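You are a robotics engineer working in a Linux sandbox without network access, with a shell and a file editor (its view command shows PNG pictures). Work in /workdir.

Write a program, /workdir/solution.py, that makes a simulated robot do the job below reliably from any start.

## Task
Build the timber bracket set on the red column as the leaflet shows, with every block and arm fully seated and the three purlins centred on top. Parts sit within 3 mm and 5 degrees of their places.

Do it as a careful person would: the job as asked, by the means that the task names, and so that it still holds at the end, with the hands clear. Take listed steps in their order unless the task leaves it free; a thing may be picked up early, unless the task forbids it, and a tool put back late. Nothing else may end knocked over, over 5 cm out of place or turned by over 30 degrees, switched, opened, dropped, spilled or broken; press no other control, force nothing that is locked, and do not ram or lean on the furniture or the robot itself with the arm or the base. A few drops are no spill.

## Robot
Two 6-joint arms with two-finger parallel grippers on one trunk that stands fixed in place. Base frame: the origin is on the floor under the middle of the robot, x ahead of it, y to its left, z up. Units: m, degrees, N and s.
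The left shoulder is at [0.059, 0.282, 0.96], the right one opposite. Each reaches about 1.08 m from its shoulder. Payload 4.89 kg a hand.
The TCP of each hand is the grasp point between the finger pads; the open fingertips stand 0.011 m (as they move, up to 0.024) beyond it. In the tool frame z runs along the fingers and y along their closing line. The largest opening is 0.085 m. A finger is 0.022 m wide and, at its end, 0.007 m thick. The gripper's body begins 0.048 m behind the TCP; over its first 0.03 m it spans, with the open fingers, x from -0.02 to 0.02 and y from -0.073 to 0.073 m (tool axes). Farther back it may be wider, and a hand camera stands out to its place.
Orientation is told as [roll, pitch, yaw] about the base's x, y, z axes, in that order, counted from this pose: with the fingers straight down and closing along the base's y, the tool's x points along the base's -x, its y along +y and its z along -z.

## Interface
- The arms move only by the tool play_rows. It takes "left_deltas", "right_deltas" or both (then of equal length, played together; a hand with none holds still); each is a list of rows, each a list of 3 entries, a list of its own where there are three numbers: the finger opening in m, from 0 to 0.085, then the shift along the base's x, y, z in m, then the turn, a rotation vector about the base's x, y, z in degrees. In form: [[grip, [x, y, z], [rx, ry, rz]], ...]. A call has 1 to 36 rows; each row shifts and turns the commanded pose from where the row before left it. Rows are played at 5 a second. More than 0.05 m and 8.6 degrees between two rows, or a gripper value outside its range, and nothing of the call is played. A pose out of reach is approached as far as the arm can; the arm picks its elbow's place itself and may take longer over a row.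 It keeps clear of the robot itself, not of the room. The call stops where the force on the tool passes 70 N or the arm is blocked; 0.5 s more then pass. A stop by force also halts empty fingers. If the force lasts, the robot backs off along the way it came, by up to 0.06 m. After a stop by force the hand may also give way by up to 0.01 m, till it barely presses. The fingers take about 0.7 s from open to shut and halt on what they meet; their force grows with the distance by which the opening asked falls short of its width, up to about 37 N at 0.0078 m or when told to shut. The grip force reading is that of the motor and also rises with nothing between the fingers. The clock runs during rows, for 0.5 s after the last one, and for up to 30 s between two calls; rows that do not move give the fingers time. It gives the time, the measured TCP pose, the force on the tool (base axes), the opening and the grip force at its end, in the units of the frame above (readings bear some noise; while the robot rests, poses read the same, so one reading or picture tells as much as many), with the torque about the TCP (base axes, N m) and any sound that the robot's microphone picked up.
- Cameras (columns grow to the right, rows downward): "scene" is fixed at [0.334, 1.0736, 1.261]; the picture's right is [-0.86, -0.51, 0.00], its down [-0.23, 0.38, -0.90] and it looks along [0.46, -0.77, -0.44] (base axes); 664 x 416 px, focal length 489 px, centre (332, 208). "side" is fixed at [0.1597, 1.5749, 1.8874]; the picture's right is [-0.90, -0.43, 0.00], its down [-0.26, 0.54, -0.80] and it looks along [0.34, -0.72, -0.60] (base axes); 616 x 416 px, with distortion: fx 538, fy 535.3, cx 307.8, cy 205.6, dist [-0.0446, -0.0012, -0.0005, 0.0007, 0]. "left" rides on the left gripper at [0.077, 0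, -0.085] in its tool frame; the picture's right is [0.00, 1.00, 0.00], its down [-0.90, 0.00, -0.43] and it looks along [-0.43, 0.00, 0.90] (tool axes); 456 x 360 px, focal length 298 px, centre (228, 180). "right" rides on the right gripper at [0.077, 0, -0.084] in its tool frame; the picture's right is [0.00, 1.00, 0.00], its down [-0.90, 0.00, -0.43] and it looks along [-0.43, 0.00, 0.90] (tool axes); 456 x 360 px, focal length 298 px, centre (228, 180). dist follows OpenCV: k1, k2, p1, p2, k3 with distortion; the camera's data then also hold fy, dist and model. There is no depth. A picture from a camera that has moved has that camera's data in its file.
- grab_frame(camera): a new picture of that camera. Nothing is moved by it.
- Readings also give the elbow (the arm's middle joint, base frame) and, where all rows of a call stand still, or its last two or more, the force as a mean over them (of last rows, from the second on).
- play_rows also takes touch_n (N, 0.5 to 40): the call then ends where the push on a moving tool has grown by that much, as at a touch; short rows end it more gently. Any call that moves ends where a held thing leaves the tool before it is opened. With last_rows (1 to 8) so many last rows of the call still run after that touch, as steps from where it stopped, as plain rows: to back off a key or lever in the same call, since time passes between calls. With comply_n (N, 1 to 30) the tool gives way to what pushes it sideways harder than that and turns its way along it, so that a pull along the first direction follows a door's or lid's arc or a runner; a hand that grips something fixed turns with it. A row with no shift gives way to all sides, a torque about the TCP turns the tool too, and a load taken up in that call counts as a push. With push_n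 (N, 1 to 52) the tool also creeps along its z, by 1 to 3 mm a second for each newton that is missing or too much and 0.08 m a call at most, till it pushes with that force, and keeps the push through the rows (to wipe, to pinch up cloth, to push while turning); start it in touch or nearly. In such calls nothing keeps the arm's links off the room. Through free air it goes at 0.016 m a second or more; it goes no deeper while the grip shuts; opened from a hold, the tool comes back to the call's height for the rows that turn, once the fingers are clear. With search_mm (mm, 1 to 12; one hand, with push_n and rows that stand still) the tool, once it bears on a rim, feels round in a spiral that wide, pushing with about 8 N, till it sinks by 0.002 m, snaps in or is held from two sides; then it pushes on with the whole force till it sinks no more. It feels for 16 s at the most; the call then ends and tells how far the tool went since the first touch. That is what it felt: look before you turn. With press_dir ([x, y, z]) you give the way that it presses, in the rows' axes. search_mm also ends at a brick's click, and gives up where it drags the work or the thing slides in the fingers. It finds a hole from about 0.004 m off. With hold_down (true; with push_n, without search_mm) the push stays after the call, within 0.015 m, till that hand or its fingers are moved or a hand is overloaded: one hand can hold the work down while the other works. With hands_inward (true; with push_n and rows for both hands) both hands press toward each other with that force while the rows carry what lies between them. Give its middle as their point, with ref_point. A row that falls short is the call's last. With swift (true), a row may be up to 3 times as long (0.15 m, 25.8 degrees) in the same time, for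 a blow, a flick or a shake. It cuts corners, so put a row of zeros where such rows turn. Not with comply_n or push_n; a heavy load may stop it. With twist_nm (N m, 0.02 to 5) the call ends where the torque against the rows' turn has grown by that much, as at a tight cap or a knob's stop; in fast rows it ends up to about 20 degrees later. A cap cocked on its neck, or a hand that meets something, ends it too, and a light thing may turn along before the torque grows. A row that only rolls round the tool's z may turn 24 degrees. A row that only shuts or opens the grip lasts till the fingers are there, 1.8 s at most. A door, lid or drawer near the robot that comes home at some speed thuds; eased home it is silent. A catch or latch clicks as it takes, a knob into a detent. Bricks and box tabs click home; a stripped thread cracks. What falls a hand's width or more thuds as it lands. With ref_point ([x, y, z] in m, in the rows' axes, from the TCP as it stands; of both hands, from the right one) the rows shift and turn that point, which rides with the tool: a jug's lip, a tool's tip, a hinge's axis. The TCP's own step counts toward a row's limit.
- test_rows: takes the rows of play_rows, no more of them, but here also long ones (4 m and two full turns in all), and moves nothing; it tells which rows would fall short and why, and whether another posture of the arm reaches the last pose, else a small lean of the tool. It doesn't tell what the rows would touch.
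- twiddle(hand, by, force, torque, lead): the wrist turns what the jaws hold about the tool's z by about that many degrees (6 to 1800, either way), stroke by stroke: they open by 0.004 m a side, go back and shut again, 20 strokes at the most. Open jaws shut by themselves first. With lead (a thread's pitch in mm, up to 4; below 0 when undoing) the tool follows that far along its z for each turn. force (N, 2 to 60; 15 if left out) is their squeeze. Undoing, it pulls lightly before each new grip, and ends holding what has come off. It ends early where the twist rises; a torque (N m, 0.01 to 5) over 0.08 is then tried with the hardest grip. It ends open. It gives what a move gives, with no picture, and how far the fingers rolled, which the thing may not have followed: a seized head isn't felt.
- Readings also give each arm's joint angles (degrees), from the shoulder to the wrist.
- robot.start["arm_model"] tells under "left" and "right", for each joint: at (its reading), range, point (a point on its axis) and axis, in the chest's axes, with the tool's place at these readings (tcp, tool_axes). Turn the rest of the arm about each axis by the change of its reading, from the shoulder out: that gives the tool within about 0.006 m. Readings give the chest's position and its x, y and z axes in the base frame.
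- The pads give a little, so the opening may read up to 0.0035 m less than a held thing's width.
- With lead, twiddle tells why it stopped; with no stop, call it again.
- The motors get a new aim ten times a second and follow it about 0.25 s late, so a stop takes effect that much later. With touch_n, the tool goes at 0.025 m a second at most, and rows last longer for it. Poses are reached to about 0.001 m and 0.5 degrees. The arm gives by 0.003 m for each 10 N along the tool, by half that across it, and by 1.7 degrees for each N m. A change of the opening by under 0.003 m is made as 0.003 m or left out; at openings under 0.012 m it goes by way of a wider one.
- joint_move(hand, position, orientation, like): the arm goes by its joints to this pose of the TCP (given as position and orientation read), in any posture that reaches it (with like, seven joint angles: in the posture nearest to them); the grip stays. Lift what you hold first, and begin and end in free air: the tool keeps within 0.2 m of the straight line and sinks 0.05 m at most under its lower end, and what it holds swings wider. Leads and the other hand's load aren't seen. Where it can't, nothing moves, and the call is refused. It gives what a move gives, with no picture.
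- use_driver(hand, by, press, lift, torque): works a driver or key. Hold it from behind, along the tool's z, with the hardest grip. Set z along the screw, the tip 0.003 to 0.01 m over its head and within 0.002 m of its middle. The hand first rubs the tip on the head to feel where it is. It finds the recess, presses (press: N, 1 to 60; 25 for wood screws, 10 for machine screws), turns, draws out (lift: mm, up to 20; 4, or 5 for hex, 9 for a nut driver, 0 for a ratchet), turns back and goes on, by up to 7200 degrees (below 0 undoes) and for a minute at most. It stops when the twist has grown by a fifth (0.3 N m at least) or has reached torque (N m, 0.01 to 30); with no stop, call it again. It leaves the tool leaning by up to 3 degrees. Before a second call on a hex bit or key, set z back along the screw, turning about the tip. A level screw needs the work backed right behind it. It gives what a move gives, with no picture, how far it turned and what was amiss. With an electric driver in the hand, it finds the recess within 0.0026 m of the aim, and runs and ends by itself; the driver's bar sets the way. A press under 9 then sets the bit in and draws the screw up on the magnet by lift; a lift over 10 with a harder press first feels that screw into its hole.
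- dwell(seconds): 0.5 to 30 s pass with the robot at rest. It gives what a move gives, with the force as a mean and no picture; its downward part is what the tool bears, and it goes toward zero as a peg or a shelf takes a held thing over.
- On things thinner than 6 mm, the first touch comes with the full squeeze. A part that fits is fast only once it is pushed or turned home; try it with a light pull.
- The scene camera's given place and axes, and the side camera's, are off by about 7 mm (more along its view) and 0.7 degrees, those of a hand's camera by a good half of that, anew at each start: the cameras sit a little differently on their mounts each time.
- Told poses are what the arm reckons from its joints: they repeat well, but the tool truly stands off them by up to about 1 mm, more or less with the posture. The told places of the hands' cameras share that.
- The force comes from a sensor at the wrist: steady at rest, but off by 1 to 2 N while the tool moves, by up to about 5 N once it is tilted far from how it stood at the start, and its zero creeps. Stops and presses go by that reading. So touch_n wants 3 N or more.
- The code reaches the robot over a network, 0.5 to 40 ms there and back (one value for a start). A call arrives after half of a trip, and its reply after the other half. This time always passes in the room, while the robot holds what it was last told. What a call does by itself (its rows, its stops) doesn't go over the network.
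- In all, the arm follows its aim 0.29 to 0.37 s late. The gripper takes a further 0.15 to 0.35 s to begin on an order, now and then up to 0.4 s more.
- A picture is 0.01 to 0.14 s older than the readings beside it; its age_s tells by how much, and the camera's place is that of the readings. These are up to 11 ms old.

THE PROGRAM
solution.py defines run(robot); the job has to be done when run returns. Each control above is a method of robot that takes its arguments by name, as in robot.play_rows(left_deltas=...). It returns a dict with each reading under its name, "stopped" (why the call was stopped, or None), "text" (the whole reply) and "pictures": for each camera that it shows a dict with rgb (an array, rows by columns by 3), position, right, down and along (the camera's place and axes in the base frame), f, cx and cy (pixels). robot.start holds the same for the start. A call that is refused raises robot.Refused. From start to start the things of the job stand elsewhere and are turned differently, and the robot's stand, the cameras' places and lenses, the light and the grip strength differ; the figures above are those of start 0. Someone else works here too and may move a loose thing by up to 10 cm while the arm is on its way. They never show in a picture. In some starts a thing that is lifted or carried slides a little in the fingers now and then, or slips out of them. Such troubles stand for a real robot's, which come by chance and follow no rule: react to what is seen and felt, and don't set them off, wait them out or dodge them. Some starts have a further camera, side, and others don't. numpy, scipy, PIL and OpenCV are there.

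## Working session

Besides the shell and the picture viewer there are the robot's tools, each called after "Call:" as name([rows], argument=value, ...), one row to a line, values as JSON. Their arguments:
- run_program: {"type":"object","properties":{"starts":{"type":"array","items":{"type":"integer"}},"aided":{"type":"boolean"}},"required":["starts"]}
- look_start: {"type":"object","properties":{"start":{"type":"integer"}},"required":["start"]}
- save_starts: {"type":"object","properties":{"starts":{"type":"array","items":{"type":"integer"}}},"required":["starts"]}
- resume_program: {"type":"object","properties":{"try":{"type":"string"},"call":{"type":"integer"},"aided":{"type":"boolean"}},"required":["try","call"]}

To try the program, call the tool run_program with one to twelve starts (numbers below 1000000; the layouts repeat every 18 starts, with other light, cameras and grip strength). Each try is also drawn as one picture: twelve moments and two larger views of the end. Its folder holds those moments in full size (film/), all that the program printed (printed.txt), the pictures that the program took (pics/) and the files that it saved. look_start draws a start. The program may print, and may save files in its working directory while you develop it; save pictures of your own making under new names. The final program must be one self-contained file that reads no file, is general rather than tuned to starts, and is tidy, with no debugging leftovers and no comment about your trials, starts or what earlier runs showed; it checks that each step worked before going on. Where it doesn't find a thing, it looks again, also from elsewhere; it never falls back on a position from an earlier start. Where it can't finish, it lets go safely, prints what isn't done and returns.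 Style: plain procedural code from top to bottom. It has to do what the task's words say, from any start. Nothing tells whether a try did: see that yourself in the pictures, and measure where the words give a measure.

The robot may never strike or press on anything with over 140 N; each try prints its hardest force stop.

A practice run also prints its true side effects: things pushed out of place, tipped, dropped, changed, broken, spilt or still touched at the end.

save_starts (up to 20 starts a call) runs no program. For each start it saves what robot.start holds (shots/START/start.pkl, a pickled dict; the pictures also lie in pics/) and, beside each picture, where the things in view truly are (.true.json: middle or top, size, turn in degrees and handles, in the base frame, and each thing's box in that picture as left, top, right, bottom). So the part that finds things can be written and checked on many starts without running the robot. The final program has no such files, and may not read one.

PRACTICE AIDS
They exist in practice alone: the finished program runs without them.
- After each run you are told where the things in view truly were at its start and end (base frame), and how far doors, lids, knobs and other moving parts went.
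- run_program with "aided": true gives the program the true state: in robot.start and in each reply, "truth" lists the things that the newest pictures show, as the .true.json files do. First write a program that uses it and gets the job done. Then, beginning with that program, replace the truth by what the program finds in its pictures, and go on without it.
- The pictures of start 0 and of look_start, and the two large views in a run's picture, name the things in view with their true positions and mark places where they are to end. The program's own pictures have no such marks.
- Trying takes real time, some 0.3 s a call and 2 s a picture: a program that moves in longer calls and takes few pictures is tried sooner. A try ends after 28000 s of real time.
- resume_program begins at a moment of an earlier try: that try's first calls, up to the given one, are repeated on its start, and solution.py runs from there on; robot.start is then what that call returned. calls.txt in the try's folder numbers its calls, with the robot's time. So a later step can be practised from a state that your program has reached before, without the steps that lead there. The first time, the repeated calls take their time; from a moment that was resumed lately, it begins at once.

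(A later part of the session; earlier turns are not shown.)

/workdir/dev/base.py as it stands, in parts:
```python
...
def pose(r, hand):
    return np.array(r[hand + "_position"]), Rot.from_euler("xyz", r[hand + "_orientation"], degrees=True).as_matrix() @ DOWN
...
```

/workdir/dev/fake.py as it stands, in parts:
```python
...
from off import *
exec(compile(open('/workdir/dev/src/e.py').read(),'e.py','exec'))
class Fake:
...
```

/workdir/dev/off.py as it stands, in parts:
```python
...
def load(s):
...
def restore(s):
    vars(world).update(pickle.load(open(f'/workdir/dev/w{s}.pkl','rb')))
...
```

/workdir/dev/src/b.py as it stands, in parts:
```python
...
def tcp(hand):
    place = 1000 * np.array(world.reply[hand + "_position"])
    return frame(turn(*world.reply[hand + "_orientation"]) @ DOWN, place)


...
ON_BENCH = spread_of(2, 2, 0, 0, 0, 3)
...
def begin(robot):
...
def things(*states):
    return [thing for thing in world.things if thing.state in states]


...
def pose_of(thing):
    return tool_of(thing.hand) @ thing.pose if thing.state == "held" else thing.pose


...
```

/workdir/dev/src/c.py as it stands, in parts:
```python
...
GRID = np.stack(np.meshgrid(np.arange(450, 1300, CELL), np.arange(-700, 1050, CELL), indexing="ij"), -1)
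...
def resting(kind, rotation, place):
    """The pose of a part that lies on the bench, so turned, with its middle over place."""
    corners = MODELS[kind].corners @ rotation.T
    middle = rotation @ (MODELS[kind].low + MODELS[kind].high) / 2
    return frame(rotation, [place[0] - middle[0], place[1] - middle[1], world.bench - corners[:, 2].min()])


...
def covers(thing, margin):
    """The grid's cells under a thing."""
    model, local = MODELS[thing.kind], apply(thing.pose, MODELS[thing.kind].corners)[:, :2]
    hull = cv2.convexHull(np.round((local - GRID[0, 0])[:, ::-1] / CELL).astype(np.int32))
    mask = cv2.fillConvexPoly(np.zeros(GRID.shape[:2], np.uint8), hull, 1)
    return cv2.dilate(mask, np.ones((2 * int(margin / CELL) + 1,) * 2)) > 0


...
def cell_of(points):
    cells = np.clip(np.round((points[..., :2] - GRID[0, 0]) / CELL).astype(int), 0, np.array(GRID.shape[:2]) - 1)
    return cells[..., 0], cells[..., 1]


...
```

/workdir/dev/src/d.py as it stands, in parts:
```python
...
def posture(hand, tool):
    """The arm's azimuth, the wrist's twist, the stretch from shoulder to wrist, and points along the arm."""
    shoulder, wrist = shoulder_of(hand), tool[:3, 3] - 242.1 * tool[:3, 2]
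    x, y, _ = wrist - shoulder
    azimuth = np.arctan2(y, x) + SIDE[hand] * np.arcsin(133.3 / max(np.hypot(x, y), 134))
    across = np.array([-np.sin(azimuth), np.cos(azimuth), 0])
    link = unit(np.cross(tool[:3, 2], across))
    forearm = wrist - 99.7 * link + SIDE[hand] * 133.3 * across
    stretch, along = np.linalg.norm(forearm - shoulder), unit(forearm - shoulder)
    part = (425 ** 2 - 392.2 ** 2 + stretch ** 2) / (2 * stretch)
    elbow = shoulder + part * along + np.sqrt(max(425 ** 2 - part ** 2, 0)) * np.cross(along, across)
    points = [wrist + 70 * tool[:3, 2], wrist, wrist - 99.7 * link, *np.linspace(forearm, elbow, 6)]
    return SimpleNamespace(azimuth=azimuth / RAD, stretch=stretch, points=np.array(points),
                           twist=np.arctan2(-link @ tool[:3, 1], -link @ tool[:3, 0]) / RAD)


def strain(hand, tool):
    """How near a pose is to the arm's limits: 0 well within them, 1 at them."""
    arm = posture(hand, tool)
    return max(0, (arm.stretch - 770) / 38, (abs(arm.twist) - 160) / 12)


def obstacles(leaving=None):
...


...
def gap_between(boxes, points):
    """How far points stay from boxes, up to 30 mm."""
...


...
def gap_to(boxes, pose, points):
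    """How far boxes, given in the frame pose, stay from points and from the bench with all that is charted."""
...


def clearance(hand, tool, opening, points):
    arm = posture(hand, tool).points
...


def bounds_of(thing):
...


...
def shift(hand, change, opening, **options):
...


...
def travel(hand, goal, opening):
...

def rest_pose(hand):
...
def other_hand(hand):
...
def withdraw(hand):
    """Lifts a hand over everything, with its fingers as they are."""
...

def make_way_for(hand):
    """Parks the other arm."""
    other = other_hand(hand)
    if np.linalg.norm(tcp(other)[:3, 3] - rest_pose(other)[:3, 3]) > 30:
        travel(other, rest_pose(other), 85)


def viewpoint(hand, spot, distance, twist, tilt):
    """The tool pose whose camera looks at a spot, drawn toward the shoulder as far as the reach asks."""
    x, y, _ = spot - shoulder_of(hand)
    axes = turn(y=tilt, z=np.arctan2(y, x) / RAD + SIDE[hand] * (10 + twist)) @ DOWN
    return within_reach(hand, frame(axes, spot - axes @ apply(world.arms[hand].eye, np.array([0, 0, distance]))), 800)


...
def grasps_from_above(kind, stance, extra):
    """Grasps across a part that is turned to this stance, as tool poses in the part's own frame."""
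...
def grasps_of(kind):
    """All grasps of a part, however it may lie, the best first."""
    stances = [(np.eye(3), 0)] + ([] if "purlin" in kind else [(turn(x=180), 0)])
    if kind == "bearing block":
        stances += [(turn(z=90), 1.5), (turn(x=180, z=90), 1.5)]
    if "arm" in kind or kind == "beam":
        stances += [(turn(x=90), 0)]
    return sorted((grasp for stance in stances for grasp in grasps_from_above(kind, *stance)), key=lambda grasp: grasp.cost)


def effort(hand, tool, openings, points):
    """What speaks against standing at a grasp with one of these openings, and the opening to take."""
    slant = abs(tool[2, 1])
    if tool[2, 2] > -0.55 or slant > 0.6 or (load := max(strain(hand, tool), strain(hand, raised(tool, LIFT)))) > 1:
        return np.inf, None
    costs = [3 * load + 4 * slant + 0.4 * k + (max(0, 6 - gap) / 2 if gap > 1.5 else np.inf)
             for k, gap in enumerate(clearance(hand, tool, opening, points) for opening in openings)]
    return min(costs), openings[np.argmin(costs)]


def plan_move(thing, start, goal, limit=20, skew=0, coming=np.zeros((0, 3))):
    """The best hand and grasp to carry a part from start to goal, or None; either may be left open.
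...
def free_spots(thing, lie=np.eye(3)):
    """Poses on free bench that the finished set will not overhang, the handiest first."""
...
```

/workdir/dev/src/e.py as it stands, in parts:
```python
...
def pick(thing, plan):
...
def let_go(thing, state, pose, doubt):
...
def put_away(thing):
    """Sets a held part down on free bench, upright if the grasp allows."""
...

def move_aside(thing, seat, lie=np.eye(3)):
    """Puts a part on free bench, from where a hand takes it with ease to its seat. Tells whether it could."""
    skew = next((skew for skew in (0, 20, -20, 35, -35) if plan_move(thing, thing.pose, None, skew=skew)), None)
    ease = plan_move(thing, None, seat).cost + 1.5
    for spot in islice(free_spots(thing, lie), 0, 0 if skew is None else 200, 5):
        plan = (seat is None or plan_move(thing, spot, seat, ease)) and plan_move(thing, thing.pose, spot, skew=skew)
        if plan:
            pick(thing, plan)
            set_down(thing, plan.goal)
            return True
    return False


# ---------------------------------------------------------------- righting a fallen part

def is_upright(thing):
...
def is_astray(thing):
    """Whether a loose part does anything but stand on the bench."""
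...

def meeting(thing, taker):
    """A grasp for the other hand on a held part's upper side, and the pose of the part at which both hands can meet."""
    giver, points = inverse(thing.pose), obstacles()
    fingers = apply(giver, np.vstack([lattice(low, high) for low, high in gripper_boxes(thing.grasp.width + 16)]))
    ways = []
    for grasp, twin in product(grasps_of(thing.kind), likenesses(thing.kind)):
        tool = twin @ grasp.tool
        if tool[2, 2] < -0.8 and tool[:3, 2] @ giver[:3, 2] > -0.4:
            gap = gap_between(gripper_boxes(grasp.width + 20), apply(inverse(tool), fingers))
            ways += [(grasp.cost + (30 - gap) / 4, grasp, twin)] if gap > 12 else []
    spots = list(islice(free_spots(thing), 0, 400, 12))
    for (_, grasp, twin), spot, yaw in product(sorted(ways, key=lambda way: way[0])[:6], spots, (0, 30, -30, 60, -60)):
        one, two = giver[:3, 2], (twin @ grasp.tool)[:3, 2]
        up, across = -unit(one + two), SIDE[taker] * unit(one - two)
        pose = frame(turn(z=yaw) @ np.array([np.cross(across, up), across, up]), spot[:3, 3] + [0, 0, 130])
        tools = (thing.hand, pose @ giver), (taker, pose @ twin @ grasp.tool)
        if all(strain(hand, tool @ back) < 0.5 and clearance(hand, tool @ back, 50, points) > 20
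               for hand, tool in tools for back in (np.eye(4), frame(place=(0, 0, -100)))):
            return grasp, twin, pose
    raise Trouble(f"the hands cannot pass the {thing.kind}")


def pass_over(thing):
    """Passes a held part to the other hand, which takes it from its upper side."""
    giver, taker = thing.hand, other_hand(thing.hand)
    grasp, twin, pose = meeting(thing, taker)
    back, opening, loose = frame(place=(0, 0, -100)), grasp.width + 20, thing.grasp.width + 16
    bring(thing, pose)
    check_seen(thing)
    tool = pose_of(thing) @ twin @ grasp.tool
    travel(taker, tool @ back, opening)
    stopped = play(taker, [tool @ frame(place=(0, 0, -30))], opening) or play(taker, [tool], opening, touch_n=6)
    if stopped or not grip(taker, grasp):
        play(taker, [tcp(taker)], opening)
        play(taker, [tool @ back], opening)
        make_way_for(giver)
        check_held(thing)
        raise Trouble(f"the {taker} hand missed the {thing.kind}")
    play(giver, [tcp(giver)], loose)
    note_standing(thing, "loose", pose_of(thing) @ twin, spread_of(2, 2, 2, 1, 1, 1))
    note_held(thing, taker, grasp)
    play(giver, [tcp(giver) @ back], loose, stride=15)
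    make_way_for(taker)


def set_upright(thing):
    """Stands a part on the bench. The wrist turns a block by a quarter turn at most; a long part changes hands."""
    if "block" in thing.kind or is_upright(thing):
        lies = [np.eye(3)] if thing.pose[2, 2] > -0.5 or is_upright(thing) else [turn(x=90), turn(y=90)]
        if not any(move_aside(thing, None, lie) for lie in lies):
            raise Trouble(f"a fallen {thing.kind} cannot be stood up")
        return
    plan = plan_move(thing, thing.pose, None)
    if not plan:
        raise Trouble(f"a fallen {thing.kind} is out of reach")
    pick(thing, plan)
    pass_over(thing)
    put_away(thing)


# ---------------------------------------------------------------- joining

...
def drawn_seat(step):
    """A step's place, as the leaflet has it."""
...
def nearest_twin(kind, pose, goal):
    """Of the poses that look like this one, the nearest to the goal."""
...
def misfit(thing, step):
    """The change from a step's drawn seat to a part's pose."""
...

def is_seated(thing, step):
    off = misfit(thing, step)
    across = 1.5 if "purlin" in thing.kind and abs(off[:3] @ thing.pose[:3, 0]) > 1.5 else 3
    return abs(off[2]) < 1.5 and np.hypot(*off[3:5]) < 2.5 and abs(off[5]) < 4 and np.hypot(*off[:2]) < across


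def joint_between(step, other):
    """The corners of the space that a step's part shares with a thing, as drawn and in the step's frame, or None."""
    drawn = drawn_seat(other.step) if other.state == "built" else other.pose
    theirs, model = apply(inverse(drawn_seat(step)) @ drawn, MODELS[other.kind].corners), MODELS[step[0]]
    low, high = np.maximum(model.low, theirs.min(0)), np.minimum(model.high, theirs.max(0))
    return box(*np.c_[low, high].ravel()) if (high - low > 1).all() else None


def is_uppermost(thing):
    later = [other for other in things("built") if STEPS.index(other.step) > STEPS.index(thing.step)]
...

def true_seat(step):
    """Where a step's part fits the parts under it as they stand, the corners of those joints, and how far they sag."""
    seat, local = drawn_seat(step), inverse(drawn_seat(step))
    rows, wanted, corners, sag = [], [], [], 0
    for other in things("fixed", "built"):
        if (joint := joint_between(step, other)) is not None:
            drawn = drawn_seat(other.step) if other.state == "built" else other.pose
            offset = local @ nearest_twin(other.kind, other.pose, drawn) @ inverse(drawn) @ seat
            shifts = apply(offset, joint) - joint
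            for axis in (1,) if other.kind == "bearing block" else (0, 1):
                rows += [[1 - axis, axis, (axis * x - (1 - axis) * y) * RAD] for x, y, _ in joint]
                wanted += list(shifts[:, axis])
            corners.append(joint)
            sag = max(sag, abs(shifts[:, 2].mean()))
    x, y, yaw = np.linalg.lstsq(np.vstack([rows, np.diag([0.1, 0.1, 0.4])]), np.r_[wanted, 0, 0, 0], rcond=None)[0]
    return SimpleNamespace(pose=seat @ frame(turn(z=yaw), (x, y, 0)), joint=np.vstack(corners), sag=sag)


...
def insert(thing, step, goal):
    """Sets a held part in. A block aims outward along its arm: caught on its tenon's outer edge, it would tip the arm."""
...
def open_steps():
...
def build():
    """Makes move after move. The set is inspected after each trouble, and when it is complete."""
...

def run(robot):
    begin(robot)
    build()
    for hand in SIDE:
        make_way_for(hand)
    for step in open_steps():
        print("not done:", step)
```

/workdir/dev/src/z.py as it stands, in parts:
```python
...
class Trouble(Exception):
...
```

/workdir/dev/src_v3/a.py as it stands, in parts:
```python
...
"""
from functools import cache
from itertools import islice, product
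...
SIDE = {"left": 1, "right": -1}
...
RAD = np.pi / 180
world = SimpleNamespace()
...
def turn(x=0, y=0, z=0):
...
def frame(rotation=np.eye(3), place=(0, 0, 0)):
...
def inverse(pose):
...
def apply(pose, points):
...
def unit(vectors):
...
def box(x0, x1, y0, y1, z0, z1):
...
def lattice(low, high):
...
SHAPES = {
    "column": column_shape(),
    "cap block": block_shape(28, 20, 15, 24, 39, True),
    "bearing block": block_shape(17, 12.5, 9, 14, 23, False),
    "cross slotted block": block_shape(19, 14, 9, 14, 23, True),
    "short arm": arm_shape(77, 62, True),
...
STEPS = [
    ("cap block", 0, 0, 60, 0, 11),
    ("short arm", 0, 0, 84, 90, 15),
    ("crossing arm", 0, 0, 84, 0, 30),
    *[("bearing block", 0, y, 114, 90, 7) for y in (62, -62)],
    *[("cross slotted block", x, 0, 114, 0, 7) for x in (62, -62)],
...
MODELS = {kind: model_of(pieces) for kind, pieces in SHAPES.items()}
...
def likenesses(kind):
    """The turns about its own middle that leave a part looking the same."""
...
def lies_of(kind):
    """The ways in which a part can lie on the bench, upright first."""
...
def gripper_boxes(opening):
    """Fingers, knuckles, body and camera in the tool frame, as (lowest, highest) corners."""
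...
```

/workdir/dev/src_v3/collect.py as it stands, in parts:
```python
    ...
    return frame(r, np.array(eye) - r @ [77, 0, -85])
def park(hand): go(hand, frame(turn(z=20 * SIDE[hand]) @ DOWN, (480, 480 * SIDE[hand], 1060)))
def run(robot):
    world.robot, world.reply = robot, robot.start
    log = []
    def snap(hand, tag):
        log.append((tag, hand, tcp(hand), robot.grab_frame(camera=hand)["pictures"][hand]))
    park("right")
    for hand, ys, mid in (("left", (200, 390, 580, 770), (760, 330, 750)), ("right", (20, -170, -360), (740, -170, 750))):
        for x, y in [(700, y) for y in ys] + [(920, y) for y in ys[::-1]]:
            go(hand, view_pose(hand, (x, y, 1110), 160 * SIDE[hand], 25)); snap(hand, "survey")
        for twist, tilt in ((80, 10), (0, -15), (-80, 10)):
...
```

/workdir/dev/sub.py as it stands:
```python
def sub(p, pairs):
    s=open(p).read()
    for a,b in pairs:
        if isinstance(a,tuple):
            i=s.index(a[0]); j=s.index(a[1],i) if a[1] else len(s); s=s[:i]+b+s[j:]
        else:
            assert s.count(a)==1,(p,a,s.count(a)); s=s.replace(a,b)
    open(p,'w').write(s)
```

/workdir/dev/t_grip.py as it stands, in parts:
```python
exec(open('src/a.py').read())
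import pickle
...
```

```bash
cd /workdir/dev; python3 - <<'EOF'
from sub import sub
sub('src/e.py',[
(('def is_seated(thing, step):','def true_seat'),'''def is_seated(thing, step):
    off = misfit(thing, step)
    if "purlin" in thing.kind and abs(off[:3] @ thing.pose[:3, 0]) > 2:
        return False
    return abs(off[2]) < 1.5 and np.hypot(*off[3:5]) < 2.5 and abs(off[5]) < 4 and np.hypot(*off[:2]) < 3


def is_uppermost(thing):
    later = [other for other in things("built") if STEPS.index(other.step) > STEPS.index(thing.step)]
    return not any((covers(thing, 0) & covers(other, 0)).any() for other in later)


'''),
(('        if (joint := joint_between(step, other)) is not None:','            shifts = apply'),'''        drawn = drawn_seat(other.step) if other.state == "built" else other.pose
        offset = local @ nearest_twin(other.kind, other.pose, drawn) @ inverse(drawn) @ seat
        theirs, model = apply(local @ drawn, MODELS[other.kind].corners), MODELS[step[0]]
        low, high = np.maximum(model.low, theirs.min(0)), np.minimum(model.high, theirs.max(0))
        if (high - low > 1).all():
            joint = box(*np.c_[low, high].ravel())
'''),
(('def run(robot):',None),'''def clear_hands():
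    """Sets down what is still held, at the worst right under the hand, and parks both arms."""
    for thing in things("held"):
        with suppress(Trouble, world.robot.Refused):
            put_away(thing)
    for thing in things("held"):
        shift(thing.hand, [0, 0, world.bench - pose_of(thing)[2, 3], 0, 0, 0], 0, touch_n=3)
        let_go(thing, "lost", pose_of(thing), ON_BENCH)
    for hand in SIDE:
        with suppress(Trouble, world.robot.Refused):
            withdraw(hand)
            park(hand)


def run(robot):
    begin(robot)
    build()
    clear_hands()
    for step in open_steps():
        print(f"Not done: step {STEPS.index(step) + 1}, the {step[0]} at x {step[1]} mm, y {step[2]} mm on the column.")
'''),
])
sub('src/a.py',[('from functools import cache','from contextlib import suppress\nfrom functools import cache')])
sub('src/d.py',[
(('def make_way_for(hand):','def viewpoint'),'''def park(hand):
    if np.linalg.norm(tcp(hand)[:3, 3] - rest_pose(hand)[:3, 3]) > 30:
        travel(hand, rest_pose(hand), 85)


def make_way_for(hand):
    park(other_hand(hand))


'''),
])
EOF
cat > fall.py <<'EOF'
# dry run of righting fallen parts
from fake import *
import fake, off
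class Fake2(Fake):
    def play_rows(self,**k):
        r={}
        return Fake.play_rows(self,**k)
_grip=grip
def grip(hand,grasp): world.robot.w=grasp.width; return _grip(hand,grasp)
fake.grip=grip
rng=np.random.default_rng(int(sys.argv[2]))
kinds=sys.argv[3].split(',')
for s in eval(sys.argv[1]):
  for kind in kinds:
    for li,lie in enumerate(lies_of(kind)):
        if li==0: continue
        restore(s); world.troubles=0; world.robot=Fake(); world.robot.rows=0; world.reply=pickle.load(open(f'/workdir/shots/{s}/start.pkl','rb')); t0=time.time(); out=fake.out=[]
        n=min([k for k,st in enumerate(STEPS) if st[0]==kind],key=lambda k:rng.random())
        for st in STEPS[:n]:
            t=next(t for t in things('loose') if t.kind==st[0]); t.state,t.step,t.pose='built',st,drawn_seat(st)
        t=next(t for t in things('loose') if t.kind==kind); home=t.pose[:2,3]
        for k in range(500):
            f=rng.random(); p=resting(kind,turn(z=rng.uniform(0,360))@lie,home*f+(1-f)*world.column.pose[:2,3]+rng.normal(0,25,2))
            if gap_between(bounds_of(t),apply(inverse(p),obstacles(t)))>1 and world.free[cell_of(p[:3,3])]: break
        t.pose=p; res='ok'
        try:
            for k in range(4):
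                if not is_astray(t): break
                set_upright(t); t.state='loose'
        except Trouble as e: res='TROUBLE %s'%e
        print(s,kind,li,'step',n,(p[:2,3]-world.column.pose[:2,3]).round(),'gap %.0f'%gap_between(bounds_of(t),apply(inverse(p),obstacles(t))),res,out,'%.0fs'%(time.time()-t0),flush=True)
EOF
export OMP_NUM_THREADS=1 OPENBLAS_NUM_THREADS=1
(timeout 550 python3 fall.py "range(8)" 0 "bearing block,cross slotted block,cap block" > /tmp/a.txt 2>&1 &  timeout 550 python3 fall.py "range(8)" 1 "short arm,crossing arm,long arm,beam" > /tmp/b.txt 2>&1; wait); cut -c1-170 /tmp/a.txt /tmp/b.txt
```

```text
0 bearing block 1 step 12 [ -38. -257.] gap 30 ok ['ASIDE R0,0,11 c8.5'] 2s
0 bearing block 2 step 4 [  15. -110.] gap 12 TROUBLE a fallen bearing block cannot be stood up [] 1s
0 bearing block 3 step 13 [ -35. -124.] gap 29 ok ['ASIDE R180,0,11 c10.7', 'ASIDE R0,0,11 c8.5'] 5s
0 bearing block 4 step 12 [  30. -104.] gap 18 ok ['ASIDE R42,4,11 c5.6'] 2s
0 bearing block 5 step 4 [ 27. -88.] gap 6 ok ['ASIDE L24,-4,12 c2.2 skew'] 2s
0 cross slotted block 1 step 5 [ -80. -117.] gap 28 ok ['ASIDE R42,-4,11 c7.0'] 1s
0 cross slotted block 2 step 6 [ -34. -357.] gap 21 ok ['ASIDE R18,4,7 c3.9n'] 1s
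0 cross slotted block 3 step 5 [ -97. -241.] gap 30 ok ['ASIDE L138,-4,11 c7.1', 'ASIDE L42,-4,11 c7.0'] 1s
0 cap block 1 step 0 [  1. 151.] gap 4 ok ['ASIDE L-36,0,14 c7.3'] 1s
0 cap block 2 step 0 [-12. 140.] gap 7 ok ['ASIDE L30,4,9 c7.2'] 1s
0 cap block 3 step 0 [177. 348.] gap 30 ok ['ASIDE L138,-4,27 c6.2', 'ASIDE L36,4,14 c3.4'] 3s
1 bearing block 1 step 15 [  80. -293.] gap 30 ok ['ASIDE R0,0,11 c8.5'] 1s
1 bearing block 2 step 15 [  50. -339.] gap 30 ok ['ASIDE R0,0,12 c10.1'] 2s
1 bearing block 3 step 11 [   8. -202.] gap 21 ok ['ASIDE R180,0,11 c8.9', 'ASIDE R0,0,11 c8.5'] 3s
1 bearing block 4 step 13 [117. -46.] gap 28 TROUBLE a fallen bearing block cannot be stood up [] 1s
1 bearing block 5 step 12 [ -25. -115.] gap 30 TROUBLE a fallen bearing block cannot be stood up [] 1s
1 cross slotted block 1 step 5 [ 98. -91.] gap 16 TROUBLE a fallen cross slotted block cannot be stood up [] 19s
1 cross slotted block 2 step 6 [136. -18.] gap 30 ok ['ASIDE L-6,0,9 c6.9 skew'] 3s
1 cross slotted block 3 step 5 [ 92. -72.] gap 8 ok ['ASIDE R138,4,11 c9.4', 'ASIDE R42,0,11 c7.0'] 3s
1 cap block 1 step 0 [-57. 518.] gap 25 ok ['ASIDE L42,-4,15 c6.2'] 1s
1 cap block 2 step 0 [ 27. 447.] gap 5 ok ['ASIDE L18,-4,11 c0.1'] 1s
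1 cap block 3 step 0 [-39. 506.] gap 27 ok ['ASIDE L138,0,27 c4.6', 'ASIDE L36,4,14 c3.4'] 1s
2 bearing block 1 step 16 [  27. -114.] gap 30 ok ['ASIDE R0,0,15 c9.5 skew'] 3s
2 bearing block 2 step 15 [  91. -109.] gap 14 TROUBLE a fallen bearing block cannot be stood up [] 5s
2 bearing block 3 step 14 [  42. -170.] gap 30 TROUBLE a fallen bearing block cannot be stood up ['ASIDE R138,0,11 c7.0'] 59s
2 bearing block 4 step 14 [   2. -180.] gap 25 TROUBLE a fallen bearing block cannot be stood up [] 39s
2 bearing block 5 step 3 [ -64. -269.] gap 9 ok ['ASIDE R24,4,12 c1.3'] 1s
2 cross slotted block 1 step 6 [ 196. -257.] gap 9 TROUBLE a fallen cross slotted block cannot be stood up [] 23s
2 cross slotted block 2 step 6 [ 183. -249.] gap 10 TROUBLE a fallen cross slotted block cannot be stood up [] 0s
2 cross slotted block 3 step 6 [ 113. -190.] gap 7 TROUBLE a fallen cross slotted block cannot be stood up [] 19s
2 cap block 1 step 0 [188. 332.] gap 6 ok ['ASIDE L36,4,14 c3.9'] 1s
2 cap block 2 step 0 [177. 367.] gap 13 ok ['ASIDE L18,-4,11 c0.1'] 0s
2 cap block 3 step 0 [172. 354.] gap 2 ok ['ASIDE L-144,4,28 c5.9', 'ASIDE L36,4,14 c3.4'] 1s
3 bearing block 1 step 13 [ 172. -152.] gap 30 ok ['ASIDE R0,0,11 c8.5'] 4s
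3 bearing block 2 step 15 [ -19. -129.] gap 30 TROUBLE a fallen bearing block cannot be stood up [] 2s
3 bearing block 3 step 11 [  31. -214.] gap 9 TROUBLE a fallen bearing block cannot be stood up ['ASIDE R138,-4,11 c7.7'] 52s
3 bearing block 4 step 16 [ -57. -446.] gap 30 ok ['ASIDE R42,-4,15 c4.7'] 1s
3 bearing block 5 step 14 [  12. -111.] gap 30 ok ['ASIDE R24,-4,12 c0.6'] 2s
3 cross slotted block 1 step 5 [ -47. -150.] gap 30 TROUBLE a fallen cross slotted block cannot be stood up [] 18s
3 cross slotted block 2 step 6 [   1. -115.] gap 18 TROUBLE a fallen cross slotted block cannot be stood up [] 1s
3 cross slotted block 3 step 6 [ -25. -110.] gap 16 TROUBLE a fallen cross slotted block cannot be stood up ['ASIDE L138,-4,11 c7.1'] 32s
3 cap block 1 step 0 [ 98. 287.] gap 14 TROUBLE a fallen cap block cannot be stood up [] 22s
3 cap block 2 step 0 [150. 303.] gap 5 ok ['ASIDE L24,-4,12 c0.7'] 1s
3 cap block 3 step 0 [105. 319.] gap 14 ok ['ASIDE L-144,4,28 c6.4', 'ASIDE L48,4,16 c6.5'] 2s
4 bearing block 1 step 11 [ -61. -133.] gap 30 TROUBLE a fallen bearing block cannot be stood up [] 39s
4 bearing block 2 step 13 [-106. -181.] gap 30 ok ['ASIDE R0,0,8 c4.5'] 2s
4 bearing block 3 step 13 [ -69. -167.] gap 30 ok ['ASIDE L180,0,11 c8.9', 'ASIDE R0,0,11 c9.2'] 3s
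4 bearing block 4 step 15 [-107. -206.] gap 30 TROUBLE a fallen bearing block cannot be stood up [] 39s
4 bearing block 5 step 12 [  29. -216.] gap 30 ok ['ASIDE R18,-4,11 c0.1'] 0s
4 cross slotted block 1 step 5 [ -45. -115.] gap 12 TROUBLE a fallen cross slotted block cannot be stood up [] 23s
4 cross slotted block 2 step 5 [-51. -85.] gap 9 ok ['ASIDE L24,4,8 c2.9'] 1s
4 cross slotted block 3 step 5 [-147. -223.] gap 6 ok ['ASIDE L-144,-4,12 c9.6', 'ASIDE R42,-4,11 c7.0'] 1s
4 cap block 1 step 0 [203. 450.] gap 30 ok ['ASIDE L36,4,14 c3.4'] 1s
4 cap block 2 step 0 [153. 497.] gap 30 ok ['ASIDE L18,-4,11 c0.1'] 0s
4 cap block 3 step 0 [144. 336.] gap 11 ok ['ASIDE L-144,4,24 c7.9', 'ASIDE L-36,4,14 c7.0'] 3s
5 bearing block 1 step 4 [  37. -135.] gap 30 ok ['ASIDE R0,0,11 c8.5'] 1s
5 bearing block 2 step 11 [  16. -302.] gap 30 ok ['ASIDE R0,0,12 c13.1'] 2s
5 bearing block 3 step 4 [  46. -149.] gap 30 ok ['ASIDE R180,0,11 c10.2', 'ASIDE R0,0,11 c8.7'] 2s
5 bearing block 4 step 13 [ 119. -206.] gap 30 ok ['ASIDE R42,-4,15 c5.6'] 1s
5 bearing block 5 step 13 [ 135. -194.] gap 30 ok ['ASIDE R18,-4,11 c3.3'] 1s
5 cross slotted block 1 step 5 [ 125. -142.] gap 15 ok ['ASIDE R42,-4,11 c7.0 skew'] 1s
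5 cross slotted block 2 step 6 [ -39. -208.] gap 30 ok ['ASIDE L24,4,8 c2.9'] 0s
5 cross slotted block 3 step 6 [-24. -99.] gap 10 ok ['ASIDE R138,-4,11 c7.1', 'ASIDE R42,-4,11 c7.0'] 3s
5 cap block 1 step 0 [ 24. 175.] gap 4 ok ['ASIDE L42,4,15 c6.9'] 1s
5 cap block 2 step 0 [-19. 173.] gap 7 ok ['ASIDE L24,-4,12 c1.2'] 1s
5 cap block 3 step 0 [ -6. 196.] gap 6 ok ['ASIDE L144,4,24 c4.5n', 'ASIDE L48,0,16 c6.4'] 2s
6 bearing block 1 step 4 [-11. -87.] gap 17 ok ['ASIDE R0,0,11 c10.5'] 2s
6 bearing block 2 step 4 [ 16. -82.] gap 4 ok ['ASIDE L0,0,7 c4.3'] 2s
6 bearing block 3 step 15 [  10. -252.] gap 30 ok ['ASIDE R180,0,11 c8.9', 'ASIDE R0,0,11 c8.5'] 3s
6 bearing block 4 step 16 [  55. -376.] gap 30 ok ['ASIDE R42,-4,15 c6.3'] 1s
6 bearing block 5 step 14 [-130. -311.] gap 30 ok ['ASIDE R24,-4,12 c0.6'] 0s
6 cross slotted block 1 step 5 [ -80. -160.] gap 14 TROUBLE a fallen cross slotted block cannot be stood up [] 23s
6 cross slotted block 2 step 5 [-142. -315.] gap 30 ok ['ASIDE R18,4,7 c2.2'] 0s
6 cross slotted block 3 step 5 [ -80. -213.] gap 7 TROUBLE a fallen cross slotted block cannot be stood up ['ASIDE R138,-4,11 c8.0'] 28s
6 cap block 1 step 0 [ 56. 161.] gap 1 ok ['ASIDE L36,4,18 c5.4'] 2s
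6 cap block 2 step 0 [ 88. 418.] gap 18 ok ['ASIDE L18,0,15 c0.7'] 0s
6 cap block 3 step 0 [115. 377.] gap 30 ok ['ASIDE L-144,4,28 c5.7', 'ASIDE L-36,4,14 c7.0'] 2s
7 bearing block 1 step 13 [ 159. -252.] gap 30 ok ['ASIDE R0,0,11 c8.6'] 1s
7 bearing block 2 step 4 [-79. -68.] gap 1 ok ['ASIDE L0,0,7 c3.9 skew'] 1s
0 short arm 1 step 8 [ 146. -158.] gap 8 TROUBLE a fallen short arm is out of reach [] 1s
0 short arm 2 step 8 [ 103. -113.] gap 11 TROUBLE a fallen short arm is out of reach [] 3s
0 crossing arm 1 step 2 [-173.  -57.] gap 28 ok ['ASIDE L90,14,15 c1.6'] 3s
0 crossing arm 2 step 2 [-102.  -48.] gap 10 TROUBLE the hands cannot pass the crossing arm ['ASIDE L162,0,22 c0.4'] 1s
0 long arm 1 step 9 [-10. 101.] gap 30 ok ['ASIDE R90,60,15 c6.4'] 4s
0 long arm 2 step 9 [  8. 144.] gap 26 TROUBLE the hands cannot pass the long arm ['ASIDE L162,0,14 c1.2'] 1s
0 beam 1 step 10 [52. 80.] gap 10 TROUBLE a fallen beam is out of reach [] 3s
0 beam 2 step 10 [-3. 82.] gap 6 ok ['ASIDE L-144,-60,15 c14.4'] 10s
1 short arm 1 step 7 [  51. -208.] gap 26 ok ['ASIDE R90,14,14 c2.5'] 2s
1 short arm 2 step 8 [41. 86.] gap 11 ok ['ASIDE R144,60,15 c7.1'] 12s
1 crossing arm 1 step 2 [-95. -73.] gap 30 ok ['ASIDE R90,14,15 c1.6'] 2s
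1 crossing arm 2 step 2 [-123.  -68.] gap 26 TROUBLE the hands cannot pass the crossing arm ['ASIDE R162,0,22 c0.4'] 1s
1 long arm 1 step 9 [-26. 122.] gap 16 ok ['ASIDE L-90,-60,15 c7.9'] 5s
1 long arm 2 step 9 [ 42. 236.] gap 7 TROUBLE the hands cannot pass the long arm ['ASIDE L174,0,16 c1.1'] 1s
1 beam 1 step 10 [-34. 335.] gap 19 TROUBLE the hands cannot pass the beam ['ASIDE L90,14,15 c1.7'] 2s
1 beam 2 step 10 [-46. 290.] gap 30 TROUBLE the hands cannot pass the beam ['ASIDE L162,0,22 c0.7'] 1s
2 short arm 1 step 7 [ 157. -153.] gap 9 ok ['ASIDE R90,-24,15 c2.3'] 3s
2 short arm 2 step 8 [ 131. -279.] gap 7 TROUBLE the hands cannot pass the short arm ['ASIDE R162,0,14 c0.2'] 1s
2 crossing arm 1 step 2 [-77. -82.] gap 13 ok ['ASIDE L90,14,15 c1.6'] 3s
2 crossing arm 2 step 2 [-110.  -73.] gap 20 TROUBLE the hands cannot pass the crossing arm ['ASIDE R162,0,22 c0.4'] 1s
2 long arm 1 step 9 [ 19. 132.] gap 21 ok ['ASIDE L90,44,15 c6.5'] 6s
2 long arm 2 step 9 [  3. 113.] gap 20 TROUBLE the hands cannot pass the long arm ['ASIDE L162,60,22 c4.8'] 6s
2 beam 1 step 10 [ 24. 297.] gap 30 TROUBLE a fallen beam is out of reach [] 0s
2 beam 2 step 10 [-11. 166.] gap 11 TROUBLE the hands cannot pass the beam ['ASIDE R156,14,13 c2.6n'] 1s
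3 short arm 1 step 1 [143.  80.] gap 25 ok ['ASIDE L0,14,14 c2.8'] 3s
3 short arm 2 step 7 [-44. 115.] gap 18 TROUBLE the hands cannot pass the short arm ['ASIDE L162,14,14 c1.7'] 1s
3 crossing arm 1 step 2 [-149.  -50.] gap 30 ok ['ASIDE L90,14,15 c1.6'] 3s
3 crossing arm 2 step 2 [-90. -41.] gap 15 TROUBLE the hands cannot pass the crossing arm ['ASIDE L162,14,14 c1.2'] 1s
3 long arm 1 step 9 [ 22. 127.] gap 2 ok ['ASIDE L90,-24,14 c4.7'] 4s
3 long arm 2 step 9 [-47. 186.] gap 6 TROUBLE the hands cannot pass the long arm ['ASIDE L168,0,9 c1.3'] 1s
3 beam 1 step 10 [ -3. 169.] gap 18 ok ['ASIDE L-90,-24,15 c5.7'] 4s
3 beam 2 step 10 [ 41. 499.] gap 6 TROUBLE the hands cannot pass the beam ['ASIDE L162,0,22 c0.7'] 1s
4 short arm 1 step 8 [-148.   51.] gap 30 ok ['ASIDE L90,14,15 c1.9'] 3s
4 short arm 2 step 8 [-169.   25.] gap 23 TROUBLE the hands cannot pass the short arm ['ASIDE L162,0,14 c0.2'] 1s
4 crossing arm 1 step 2 [-132.  -37.] gap 12 ok ['ASIDE L90,-24,15 c2.4'] 2s
4 crossing arm 2 step 2 [-118.  -10.] gap 4 TROUBLE the hands cannot pass the crossing arm ['ASIDE L162,14,18 c1.3'] 1s
4 long arm 1 step 9 [ 30. 270.] gap 30 ok ['ASIDE L90,14,15 c1.9'] 5s
4 long arm 2 step 9 [ -8. 236.] gap 29 TROUBLE the hands cannot pass the long arm ['ASIDE L162,0,14 c0.2'] 1s
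4 beam 1 step 10 [ 21. 247.] gap 6 ok ['ASIDE L90,14,15 c2.1'] 3s
4 beam 2 step 10 [ -5. 251.] gap 2 TROUBLE the hands cannot pass the beam ['ASIDE L162,0,22 c0.7'] 1s
5 short arm 1 step 7 [204. -73.] gap 20 TROUBLE a fallen short arm is out of reach [] 0s
5 short arm 2 step 8 [ 160. -330.] gap 17 TROUBLE the hands cannot pass the short arm ['ASIDE R156,0,13 c3.2'] 1s
5 crossing arm 1 step 2 [-11. -92.] gap 1 ok ['ASIDE L0,-44,14 c5.1'] 3s
5 crossing arm 2 step 2 [ -10. -101.] gap 6 TROUBLE the hands cannot pass the crossing arm ['ASIDE L162,14,22 c1.2'] 1s
5 long arm 1 step 9 [58. 73.] gap 7 TROUBLE a fallen long arm is out of reach [] 1s
5 long arm 2 step 9 [88. 81.] gap 18 TROUBLE the hands cannot pass the long arm ['ASIDE L150,60,12 c5.1'] 3s
5 beam 1 step 10 [  4. 180.] gap 30 ok ['ASIDE L-90,-33,14 c5.1'] 4s
5 beam 2 step 10 [ 13. 131.] gap 30 TROUBLE the hands cannot pass the beam ['ASIDE R144,60,19 c8.1'] 4s
6 short arm 1 step 8 [  92. -165.] gap 30 ok ['ASIDE R0,14,14 c2.6'] 2s
6 short arm 2 step 8 [ 183. -237.] gap 30 TROUBLE the hands cannot pass the short arm ['ASIDE R162,0,14 c0.2'] 1s
6 crossing arm 1 step 2 [  50. -167.] gap 6 ok ['ASIDE R90,14,15 c2.5n'] 2s
6 crossing arm 2 step 2 [  86. -116.] gap 30 TROUBLE the hands cannot pass the crossing arm ['ASIDE R162,0,22 c0.4'] 1s
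6 long arm 1 step 9 [ -1. 121.] gap 6 ok ['ASIDE R90,60,15 c10.1n'] 3s
6 long arm 2 step 9 [-28. 103.] gap 14 TROUBLE the hands cannot pass the long arm ['ASIDE R162,60,14 c4.0'] 4s
6 beam 1 step 10 [-70. 262.] gap 18 ok ['ASIDE L90,14,15 c1.6'] 4s
6 beam 2 step 10 [-43. 102.] gap 23 TROUBLE the hands cannot pass the beam ['ASIDE L156,44,17 c5.1'] 7s
7 short arm 1 step 8 [ 42. -84.] gap 1 ok ['ASIDE L-90,-33,15 c7.7'] 5s
7 short arm 2 step 1 [ 58. 106.] gap 4 TROUBLE the hands cannot pass the short arm ['ASIDE L162,0,14 c0.2'] 1s
7 crossing arm 1 step 2 [-73. 116.] gap 7 ok ['ASIDE L90,33,15 c2.8'] 3s
7 crossing arm 2 step 2 [-129.   92.] gap 12 TROUBLE the hands cannot pass the crossing arm ['ASIDE L162,0,22 c0.4'] 1s
7 long arm 1 step 9 [  9. 155.] gap 14 ok ['ASIDE L90,14,15 c1.5'] 5s
7 long arm 2 step 9 [-23. 122.] gap 3 TROUBLE the hands cannot pass the long arm ['ASIDE L156,14,17 c1.7'] 1s
7 beam 1 step 10 [-32. 299.] gap 21 ok ['ASIDE L90,14,15 c1.6'] 5s
7 beam 2 step 10 [ 9. 96.] gap 15 ok ['ASIDE R144,60,19 c8.9'] 14s
```

```bash
cd /workdir/dev; python3 - <<'EOF'
from sub import sub
sub('src/d.py',[
('''    return SimpleNamespace(azimuth=azimuth / RAD, stretch=stretch, points=np.array(points),
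''','''    return SimpleNamespace(azimuth=azimuth / RAD, stretch=stretch, points=np.array(points), swing=tool[:3, 2] @ across,
'''),
('(abs(arm.twist) - 160) / 12)','(abs(arm.twist) - 160) / 12, (abs(arm.swing) - 0.8) / 0.12)'),
(('    stances = [(np.eye(3), 0)]','def effort'),'''    stances = [(turn(x=roll), 0) for roll in ((0,) if "purlin" in kind else (0, 90, 180))]
    if "block" in kind:
        stances += [(turn(y=90), 0)]
    if kind == "bearing block":
        stances += [(turn(z=90) @ stance, 1.5) for stance, _ in stances]
    grasps = [grasp for stance in stances for grasp in grasps_from_above(kind, *stance)]
    return sorted(grasps, key=lambda grasp: grasp.cost)


'''),
])
sub('src/e.py',[
(('def move_aside(','    ease = plan_move'),'''def skew_for(thing):
    """The least skew with which a hand can take a part from where it lies, or None."""
    return next((skew for skew in (0, 20, -20, 35, -35) if plan_move(thing, thing.pose, None, skew=skew)), None)


def move_aside(thing, seat):
    """Stands a part on free bench, from where a hand takes it with ease to its seat. Tells whether it could."""
    skew = skew_for(thing)
'''),
('free_spots(thing, lie), 0, 0 if skew','free_spots(thing), 0, 0 if skew'),
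('tool[:3, 2] @ giver[:3, 2] > -0.4','tool[:3, 2] @ giver[:3, 2] > -0.8'),
(('def set_upright(thing):','# ---------------------------------------------------------------- joining'),'''def set_upright(thing):
    """Stands a part on the bench. One that lies on its side or its top changes hands on the way."""
    if (is_upright(thing) or thing.pose[2, 2] > 0.3) and move_aside(thing, None):
        return
    if (skew := skew_for(thing)) is not None:
        pick(thing, plan_move(thing, thing.pose, None, skew=skew))
        pass_over(thing)
        return put_away(thing)
    if not clear_round(thing):
        raise Trouble(f"a fallen {thing.kind} is out of reach")


'''),
('''# ---------------------------------------------------------------- righting''','''def clear_round(thing):
    """Takes away the nearest loose part that hems this one in. Tells whether there was one."""
    gaps = [(gap_between(bounds_of(thing), apply(inverse(thing.pose), apply(other.pose, MODELS[other.kind].body))), other)
            for other in things("loose") if other is not thing]
    return any(gap < 21 and move_aside(other, None) for gap, other in sorted(gaps, key=lambda entry: entry[0]))


# ---------------------------------------------------------------- righting'''),
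])
sub('fall.py',[("set_upright(t); t.state='loose'","set_upright(t)\n                for x in things('lost'): x.state='loose'")])
EOF
export OMP_NUM_THREADS=1 OPENBLAS_NUM_THREADS=1
python3 - <<'EOF'
import sys; sys.path.insert(0,'/workdir/dev')
from off import *
from collections import Counter
for k in SHAPES:
    if k!='column': print(k,Counter((tuple(np.abs(g.tool[:3,1]).round().astype(int)),g.width) for g in grasps_of(k)))
EOF
(timeout 550 python3 fall.py "range(8)" 0 "bearing block,cross slotted block,cap block" > /tmp/a.txt 2>&1 &  timeout 550 python3 fall.py "range(8)" 1 "short arm,crossing arm,long arm,beam" > /tmp/b.txt 2>&1; wait); grep -c ok /tmp/a.txt /tmp/b.txt; grep -hv " ok " /tmp/a.txt /tmp/b.txt | cut -c1-170
```

```text
cap block Counter({((np.int64(0), np.int64(1), np.int64(0)), 56): 582, ((np.int64(0), np.int64(0), np.int64(1)), 39): 138})
bearing block Counter({((np.int64(0), np.int64(1), np.int64(0)), 34): 427, ((np.int64(1), np.int64(0), np.int64(0)), 34): 361, ((np.int64(0), np.int64(0), np.int64(1)), 23): 358})
cross slotted block Counter({((np.int64(0), np.int64(1), np.int64(0)), 38): 371, ((np.int64(0), np.int64(0), np.int64(1)), 23): 130})
short arm Counter({((np.int64(0), np.int64(1), np.int64(0)), 20): 1452, ((np.int64(0), np.int64(0), np.int64(1)), 30): 320})
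crossing arm Counter({((np.int64(0), np.int64(1), np.int64(0)), 20): 1452, ((np.int64(0), np.int64(0), np.int64(1)), 30): 320})
long arm Counter({((np.int64(0), np.int64(1), np.int64(0)), 20): 1391, ((np.int64(0), np.int64(0), np.int64(1)), 30): 429})
beam Counter({((np.int64(0), np.int64(1), np.int64(0)), 20): 1381, ((np.int64(0), np.int64(0), np.int64(1)), 30): 348})
short purlin Counter({((np.int64(0), np.int64(1), np.int64(0)), 20): 490})
long purlin Counter({((np.int64(0), np.int64(1), np.int64(0)), 20): 481})
/tmp/a.txt:48
/tmp/b.txt:52
0 bearing block 4 step 12 [  30. -104.] gap 18 TROUBLE the hands cannot pass the bearing block ['ASIDE R42,4,11 c4.9'] 6s
0 cross slotted block 1 step 5 [ -80. -117.] gap 28 TROUBLE the hands cannot pass the cross slotted block ['ASIDE L-72,12,7 c0.1'] 1s
0 cap block 1 step 0 [  1. 151.] gap 4 TROUBLE the hands cannot pass the cap block ['ASIDE L-72,7,19 c0.3'] 2s
0 cap block 3 step 0 [177. 348.] gap 30 TROUBLE the hands cannot pass the cap block ['ASIDE L162,-4,31 c2.7'] 1s
1 bearing block 4 step 13 [117. -46.] gap 28 TROUBLE a fallen bearing block is out of reach [] 9s
1 bearing block 5 step 12 [ -25. -115.] gap 30 TROUBLE the hands cannot pass the bearing block ['ASIDE R-90,-7,11 c10.1'] 64s
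1 cross slotted block 1 step 5 [ 98. -91.] gap 16 TROUBLE the hands cannot pass the cross slotted block ['ASIDE R90,4,11 c6.8n'] 4s
1 cap block 1 step 0 [-57. 518.] gap 25 TROUBLE the hands cannot pass the cap block ['ASIDE L-72,21,15 c0.1'] 2s
1 cap block 3 step 0 [-39. 506.] gap 27 TROUBLE the hands cannot pass the cap block ['ASIDE L162,-4,31 c0.3'] 1s
2 bearing block 1 step 16 [  27. -114.] gap 30 TROUBLE the hands cannot pass the bearing block ['ASIDE R-90,6,11 c7.6'] 11s
2 bearing block 2 step 15 [  91. -109.] gap 14 TROUBLE the hands cannot pass the bearing block ['ASIDE R0,0,11 c3.0'] 77s
2 bearing block 4 step 14 [   2. -180.] gap 25 TROUBLE the hands cannot pass the bearing block ['ASIDE R-66,5,15 c4.3'] 2s
2 cross slotted block 2 step 6 [ 183. -249.] gap 10 TROUBLE the hands cannot pass the cross slotted block ['ASIDE R-78,13,15 c2.7'] 35s
2 cap block 1 step 0 [188. 332.] gap 6 TROUBLE the hands cannot pass the cap block ['ASIDE L-72,13,23 c1.1'] 2s
3 bearing block 1 step 13 [ 172. -152.] gap 30 TROUBLE the hands cannot pass the bearing block ['ASIDE R0,0,7 c2.7'] 1s
3 bearing block 4 step 16 [ -57. -446.] gap 30 TROUBLE the hands cannot pass the bearing block ['ASIDE R-72,2,7 c0.2'] 1s
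3 cross slotted block 1 step 5 [ -47. -150.] gap 30 TROUBLE the hands cannot pass the cross slotted block ['ASIDE L-84,14,7 c1.3'] 1s
3 cap block 1 step 0 [ 98. 287.] gap 14 TROUBLE the hands cannot pass the cap block ['ASIDE L-72,7,23 c0.4'] 2s
3 cap block 3 step 0 [105. 319.] gap 14 TROUBLE the hands cannot pass the cap block ['ASIDE L162,-4,31 c0.8n'] 1s
4 bearing block 4 step 15 [-107. -206.] gap 30 TROUBLE the hands cannot pass the bearing block ['ASIDE L-72,2,7 c0.2'] 1s
4 cross slotted block 1 step 5 [ -45. -115.] gap 12 TROUBLE the hands cannot pass the cross slotted block ['ASIDE L90,4,11 c3.9'] 3s
4 cap block 1 step 0 [203. 450.] gap 30 TROUBLE the hands cannot pass the cap block ['ASIDE L-66,20,19 c0.9'] 2s
4 cap block 3 step 0 [144. 336.] gap 11 TROUBLE the hands cannot pass the cap block ['ASIDE L-174,0,25 c3.4n'] 2s
5 bearing block 1 step 4 [  37. -135.] gap 30 TROUBLE the hands cannot pass the bearing block ['ASIDE R0,0,7 c2.0'] 1s
5 bearing block 4 step 13 [ 119. -206.] gap 30 TROUBLE the hands cannot pass the bearing block ['ASIDE R-72,10,15 c0.7'] 1s
5 cap block 1 step 0 [ 24. 175.] gap 4 TROUBLE the hands cannot pass the cap block ['ASIDE L-72,17,15 c0.1'] 2s
6 bearing block 1 step 4 [-11. -87.] gap 17 TROUBLE the hands cannot pass the bearing block ['ASIDE R0,0,11 c3.0'] 3s
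6 bearing block 4 step 16 [  55. -376.] gap 30 TROUBLE the hands cannot pass the bearing block ['ASIDE R-72,2,7 c0.2'] 1s
6 cross slotted block 1 step 5 [ -80. -160.] gap 14 TROUBLE the hands cannot pass the cross slotted block ['ASIDE R-78,13,7 c0.9'] 1s
6 cap block 1 step 0 [ 56. 161.] gap 1 TROUBLE the hands cannot pass the cap block ['ASIDE L-72,7,19 c0.3'] 2s
0 beam 1 step 10 [52. 80.] gap 10 TROUBLE a fallen beam is out of reach [] 3s
1 long arm 2 step 9 [ 42. 236.] gap 7 TROUBLE the hands cannot pass the long arm ['ASIDE L174,0,16 c1.1'] 1s
1 beam 1 step 10 [-34. 335.] gap 19 TROUBLE the hands cannot pass the beam ['ASIDE L90,14,15 c1.7'] 2s
1 beam 2 step 10 [-46. 290.] gap 30 TROUBLE the hands cannot pass the beam ['ASIDE L162,0,22 c0.7'] 1s
3 beam 2 step 10 [ 41. 499.] gap 6 TROUBLE the hands cannot pass the beam ['ASIDE L162,0,22 c0.7'] 1s
4 crossing arm 2 step 2 [-118.  -10.] gap 4 TROUBLE the hands cannot pass the crossing arm ['ASIDE L162,14,18 c1.3'] 1s
5 crossing arm 2 step 2 [ -10. -101.] gap 6 TROUBLE the hands cannot pass the crossing arm ['ASIDE L162,14,22 c1.2'] 1s
5 long arm 1 step 9 [58. 73.] gap 7 TROUBLE a fallen long arm is out of reach [] 1s
5 long arm 2 step 9 [88. 81.] gap 18 TROUBLE the hands cannot pass the long arm ['ASIDE L150,60,12 c5.1'] 6s
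5 beam 2 step 10 [ 13. 131.] gap 30 TROUBLE the hands cannot pass the beam ['ASIDE R144,60,19 c8.1'] 7s
6 crossing arm 2 step 2 [  86. -116.] gap 30 TROUBLE the hands cannot pass the crossing arm ['ASIDE R162,0,22 c0.4'] 1s
7 short arm 2 step 1 [ 58. 106.] gap 4 TROUBLE the hands cannot pass the short arm ['ASIDE L162,0,14 c0.2'] 1s
```

```bash
cd /workdir/dev; python3 - <<'EOF'
from sub import sub
sub('src/e.py',[
('''def move_aside(thing, seat):
    """Stands a part on free bench''','''def move_aside(thing, seat, lie=np.eye(3)):
    """Puts a part on free bench'''),
('free_spots(thing), 0, 0 if skew','free_spots(thing, lie), 0, 0 if skew'),
(('def meeting(thing, taker):','def pass_over'),'''def meeting(thing, taker):
    """A grasp for the other hand on a held part's upper side, and a pose of the part at which both hands can meet."""
    giver, points = inverse(thing.pose), obstacles()
    fingers = apply(giver, np.vstack([lattice(low, high) for low, high in gripper_boxes(thing.grasp.width + 16)]))
    ways = []
    for grasp, twin in product(grasps_of(thing.kind), likenesses(thing.kind)):
        tool = twin @ grasp.tool
        if tool[2, 2] < -0.8 and tool[:3, 2] @ giver[:3, 2] > -0.8:
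            gap = gap_between(gripper_boxes(grasp.width + 20), apply(inverse(tool), fingers))
            ways += [(grasp.cost + (30 - gap) / 4, grasp, twin)] if gap > 12 else []
    places = GRID[::24, ::24][cv2.erode(np.uint8(world.free), np.ones((31, 31)))[::24, ::24] > 0]
    places = places[np.linalg.norm(places - world.column.pose[:2, 3], axis=1) > 190]
    places = sorted(places, key=lambda place: np.linalg.norm(place - [600, 0]))[:15]
    for _, grasp, twin in sorted(ways, key=lambda way: way[0])[:60:3]:
        one, two = giver[:3, 2], (twin @ grasp.tool)[:3, 2]
        up, across = -unit(one + two), SIDE[taker] * unit(one - two)
        for height, lean, yaw, place in product((140, 260), (0, -35), (0, 30, -30, 55, -55), places):
            pose = frame(turn(y=lean, z=yaw) @ [np.cross(across, up), across, up], [*place, world.bench + height])
            tools = [(hand, pose @ tool @ frame(place=(0, 0, back))) for back in (0, -100)
                     for hand, tool in ((thing.hand, giver), (taker, twin @ grasp.tool))]
            if all(strain(*tool) < 0.5 for tool in tools) and all(clearance(*tool, 50, points) > 20 for tool in tools) \\
                    and gap_to(bounds_of(thing), pose, points) > 25:
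                return grasp, twin, pose
    raise Trouble(f"the hands cannot pass the {thing.kind}")


'''),
(('def set_upright(thing):','# ---------------------------------------------------------------- joining'),'''def set_upright(thing):
    """Makes one move toward standing a part on the bench.

    The wrist stands a block up from its side, best when its top faces the robot. A long part changes hands.
    """
    if "block" in thing.kind or is_upright(thing):
        lies = [np.eye(3)] if is_upright(thing) or thing.pose[2, 2] > -0.5 else []
        lies += [turn(x=90, z=-150), turn(y=-90, z=-60)] if "block" in thing.kind else []
        if any(move_aside(thing, None, lie) for lie in lies):
            return
    elif (skew := skew_for(thing)) is not None:
        pick(thing, plan_move(thing, thing.pose, None, skew=skew))
        pass_over(thing)
        return put_away(thing)
    if not clear_round(thing):
        raise Trouble(f"a fallen {thing.kind} is out of reach")


'''),
])
EOF
export OMP_NUM_THREADS=1 OPENBLAS_NUM_THREADS=1
(timeout 570 python3 fall.py "range(8)" 0 "bearing block,cross slotted block,cap block" > /tmp/a.txt 2>&1 &  timeout 570 python3 fall.py "range(8)" 1 "short arm,crossing arm,long arm,beam" > /tmp/b.txt 2>&1; wait); grep -c ok /tmp/a.txt /tmp/b.txt; grep -hv " ok " /tmp/a.txt /tmp/b.txt | cut -c1-170; grep "'.*'.*'.*'.*'" /tmp/a.txt /tmp/b.txt
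```

```text
/tmp/a.txt:23
/tmp/b.txt:62
1 bearing block 4 step 13 [117. -46.] gap 28 TROUBLE a fallen bearing block is out of reach [] 38s
0 beam 1 step 10 [52. 80.] gap 10 TROUBLE a fallen beam is out of reach [] 4s
5 long arm 1 step 9 [58. 73.] gap 7 TROUBLE a fallen long arm is out of reach [] 1s
```

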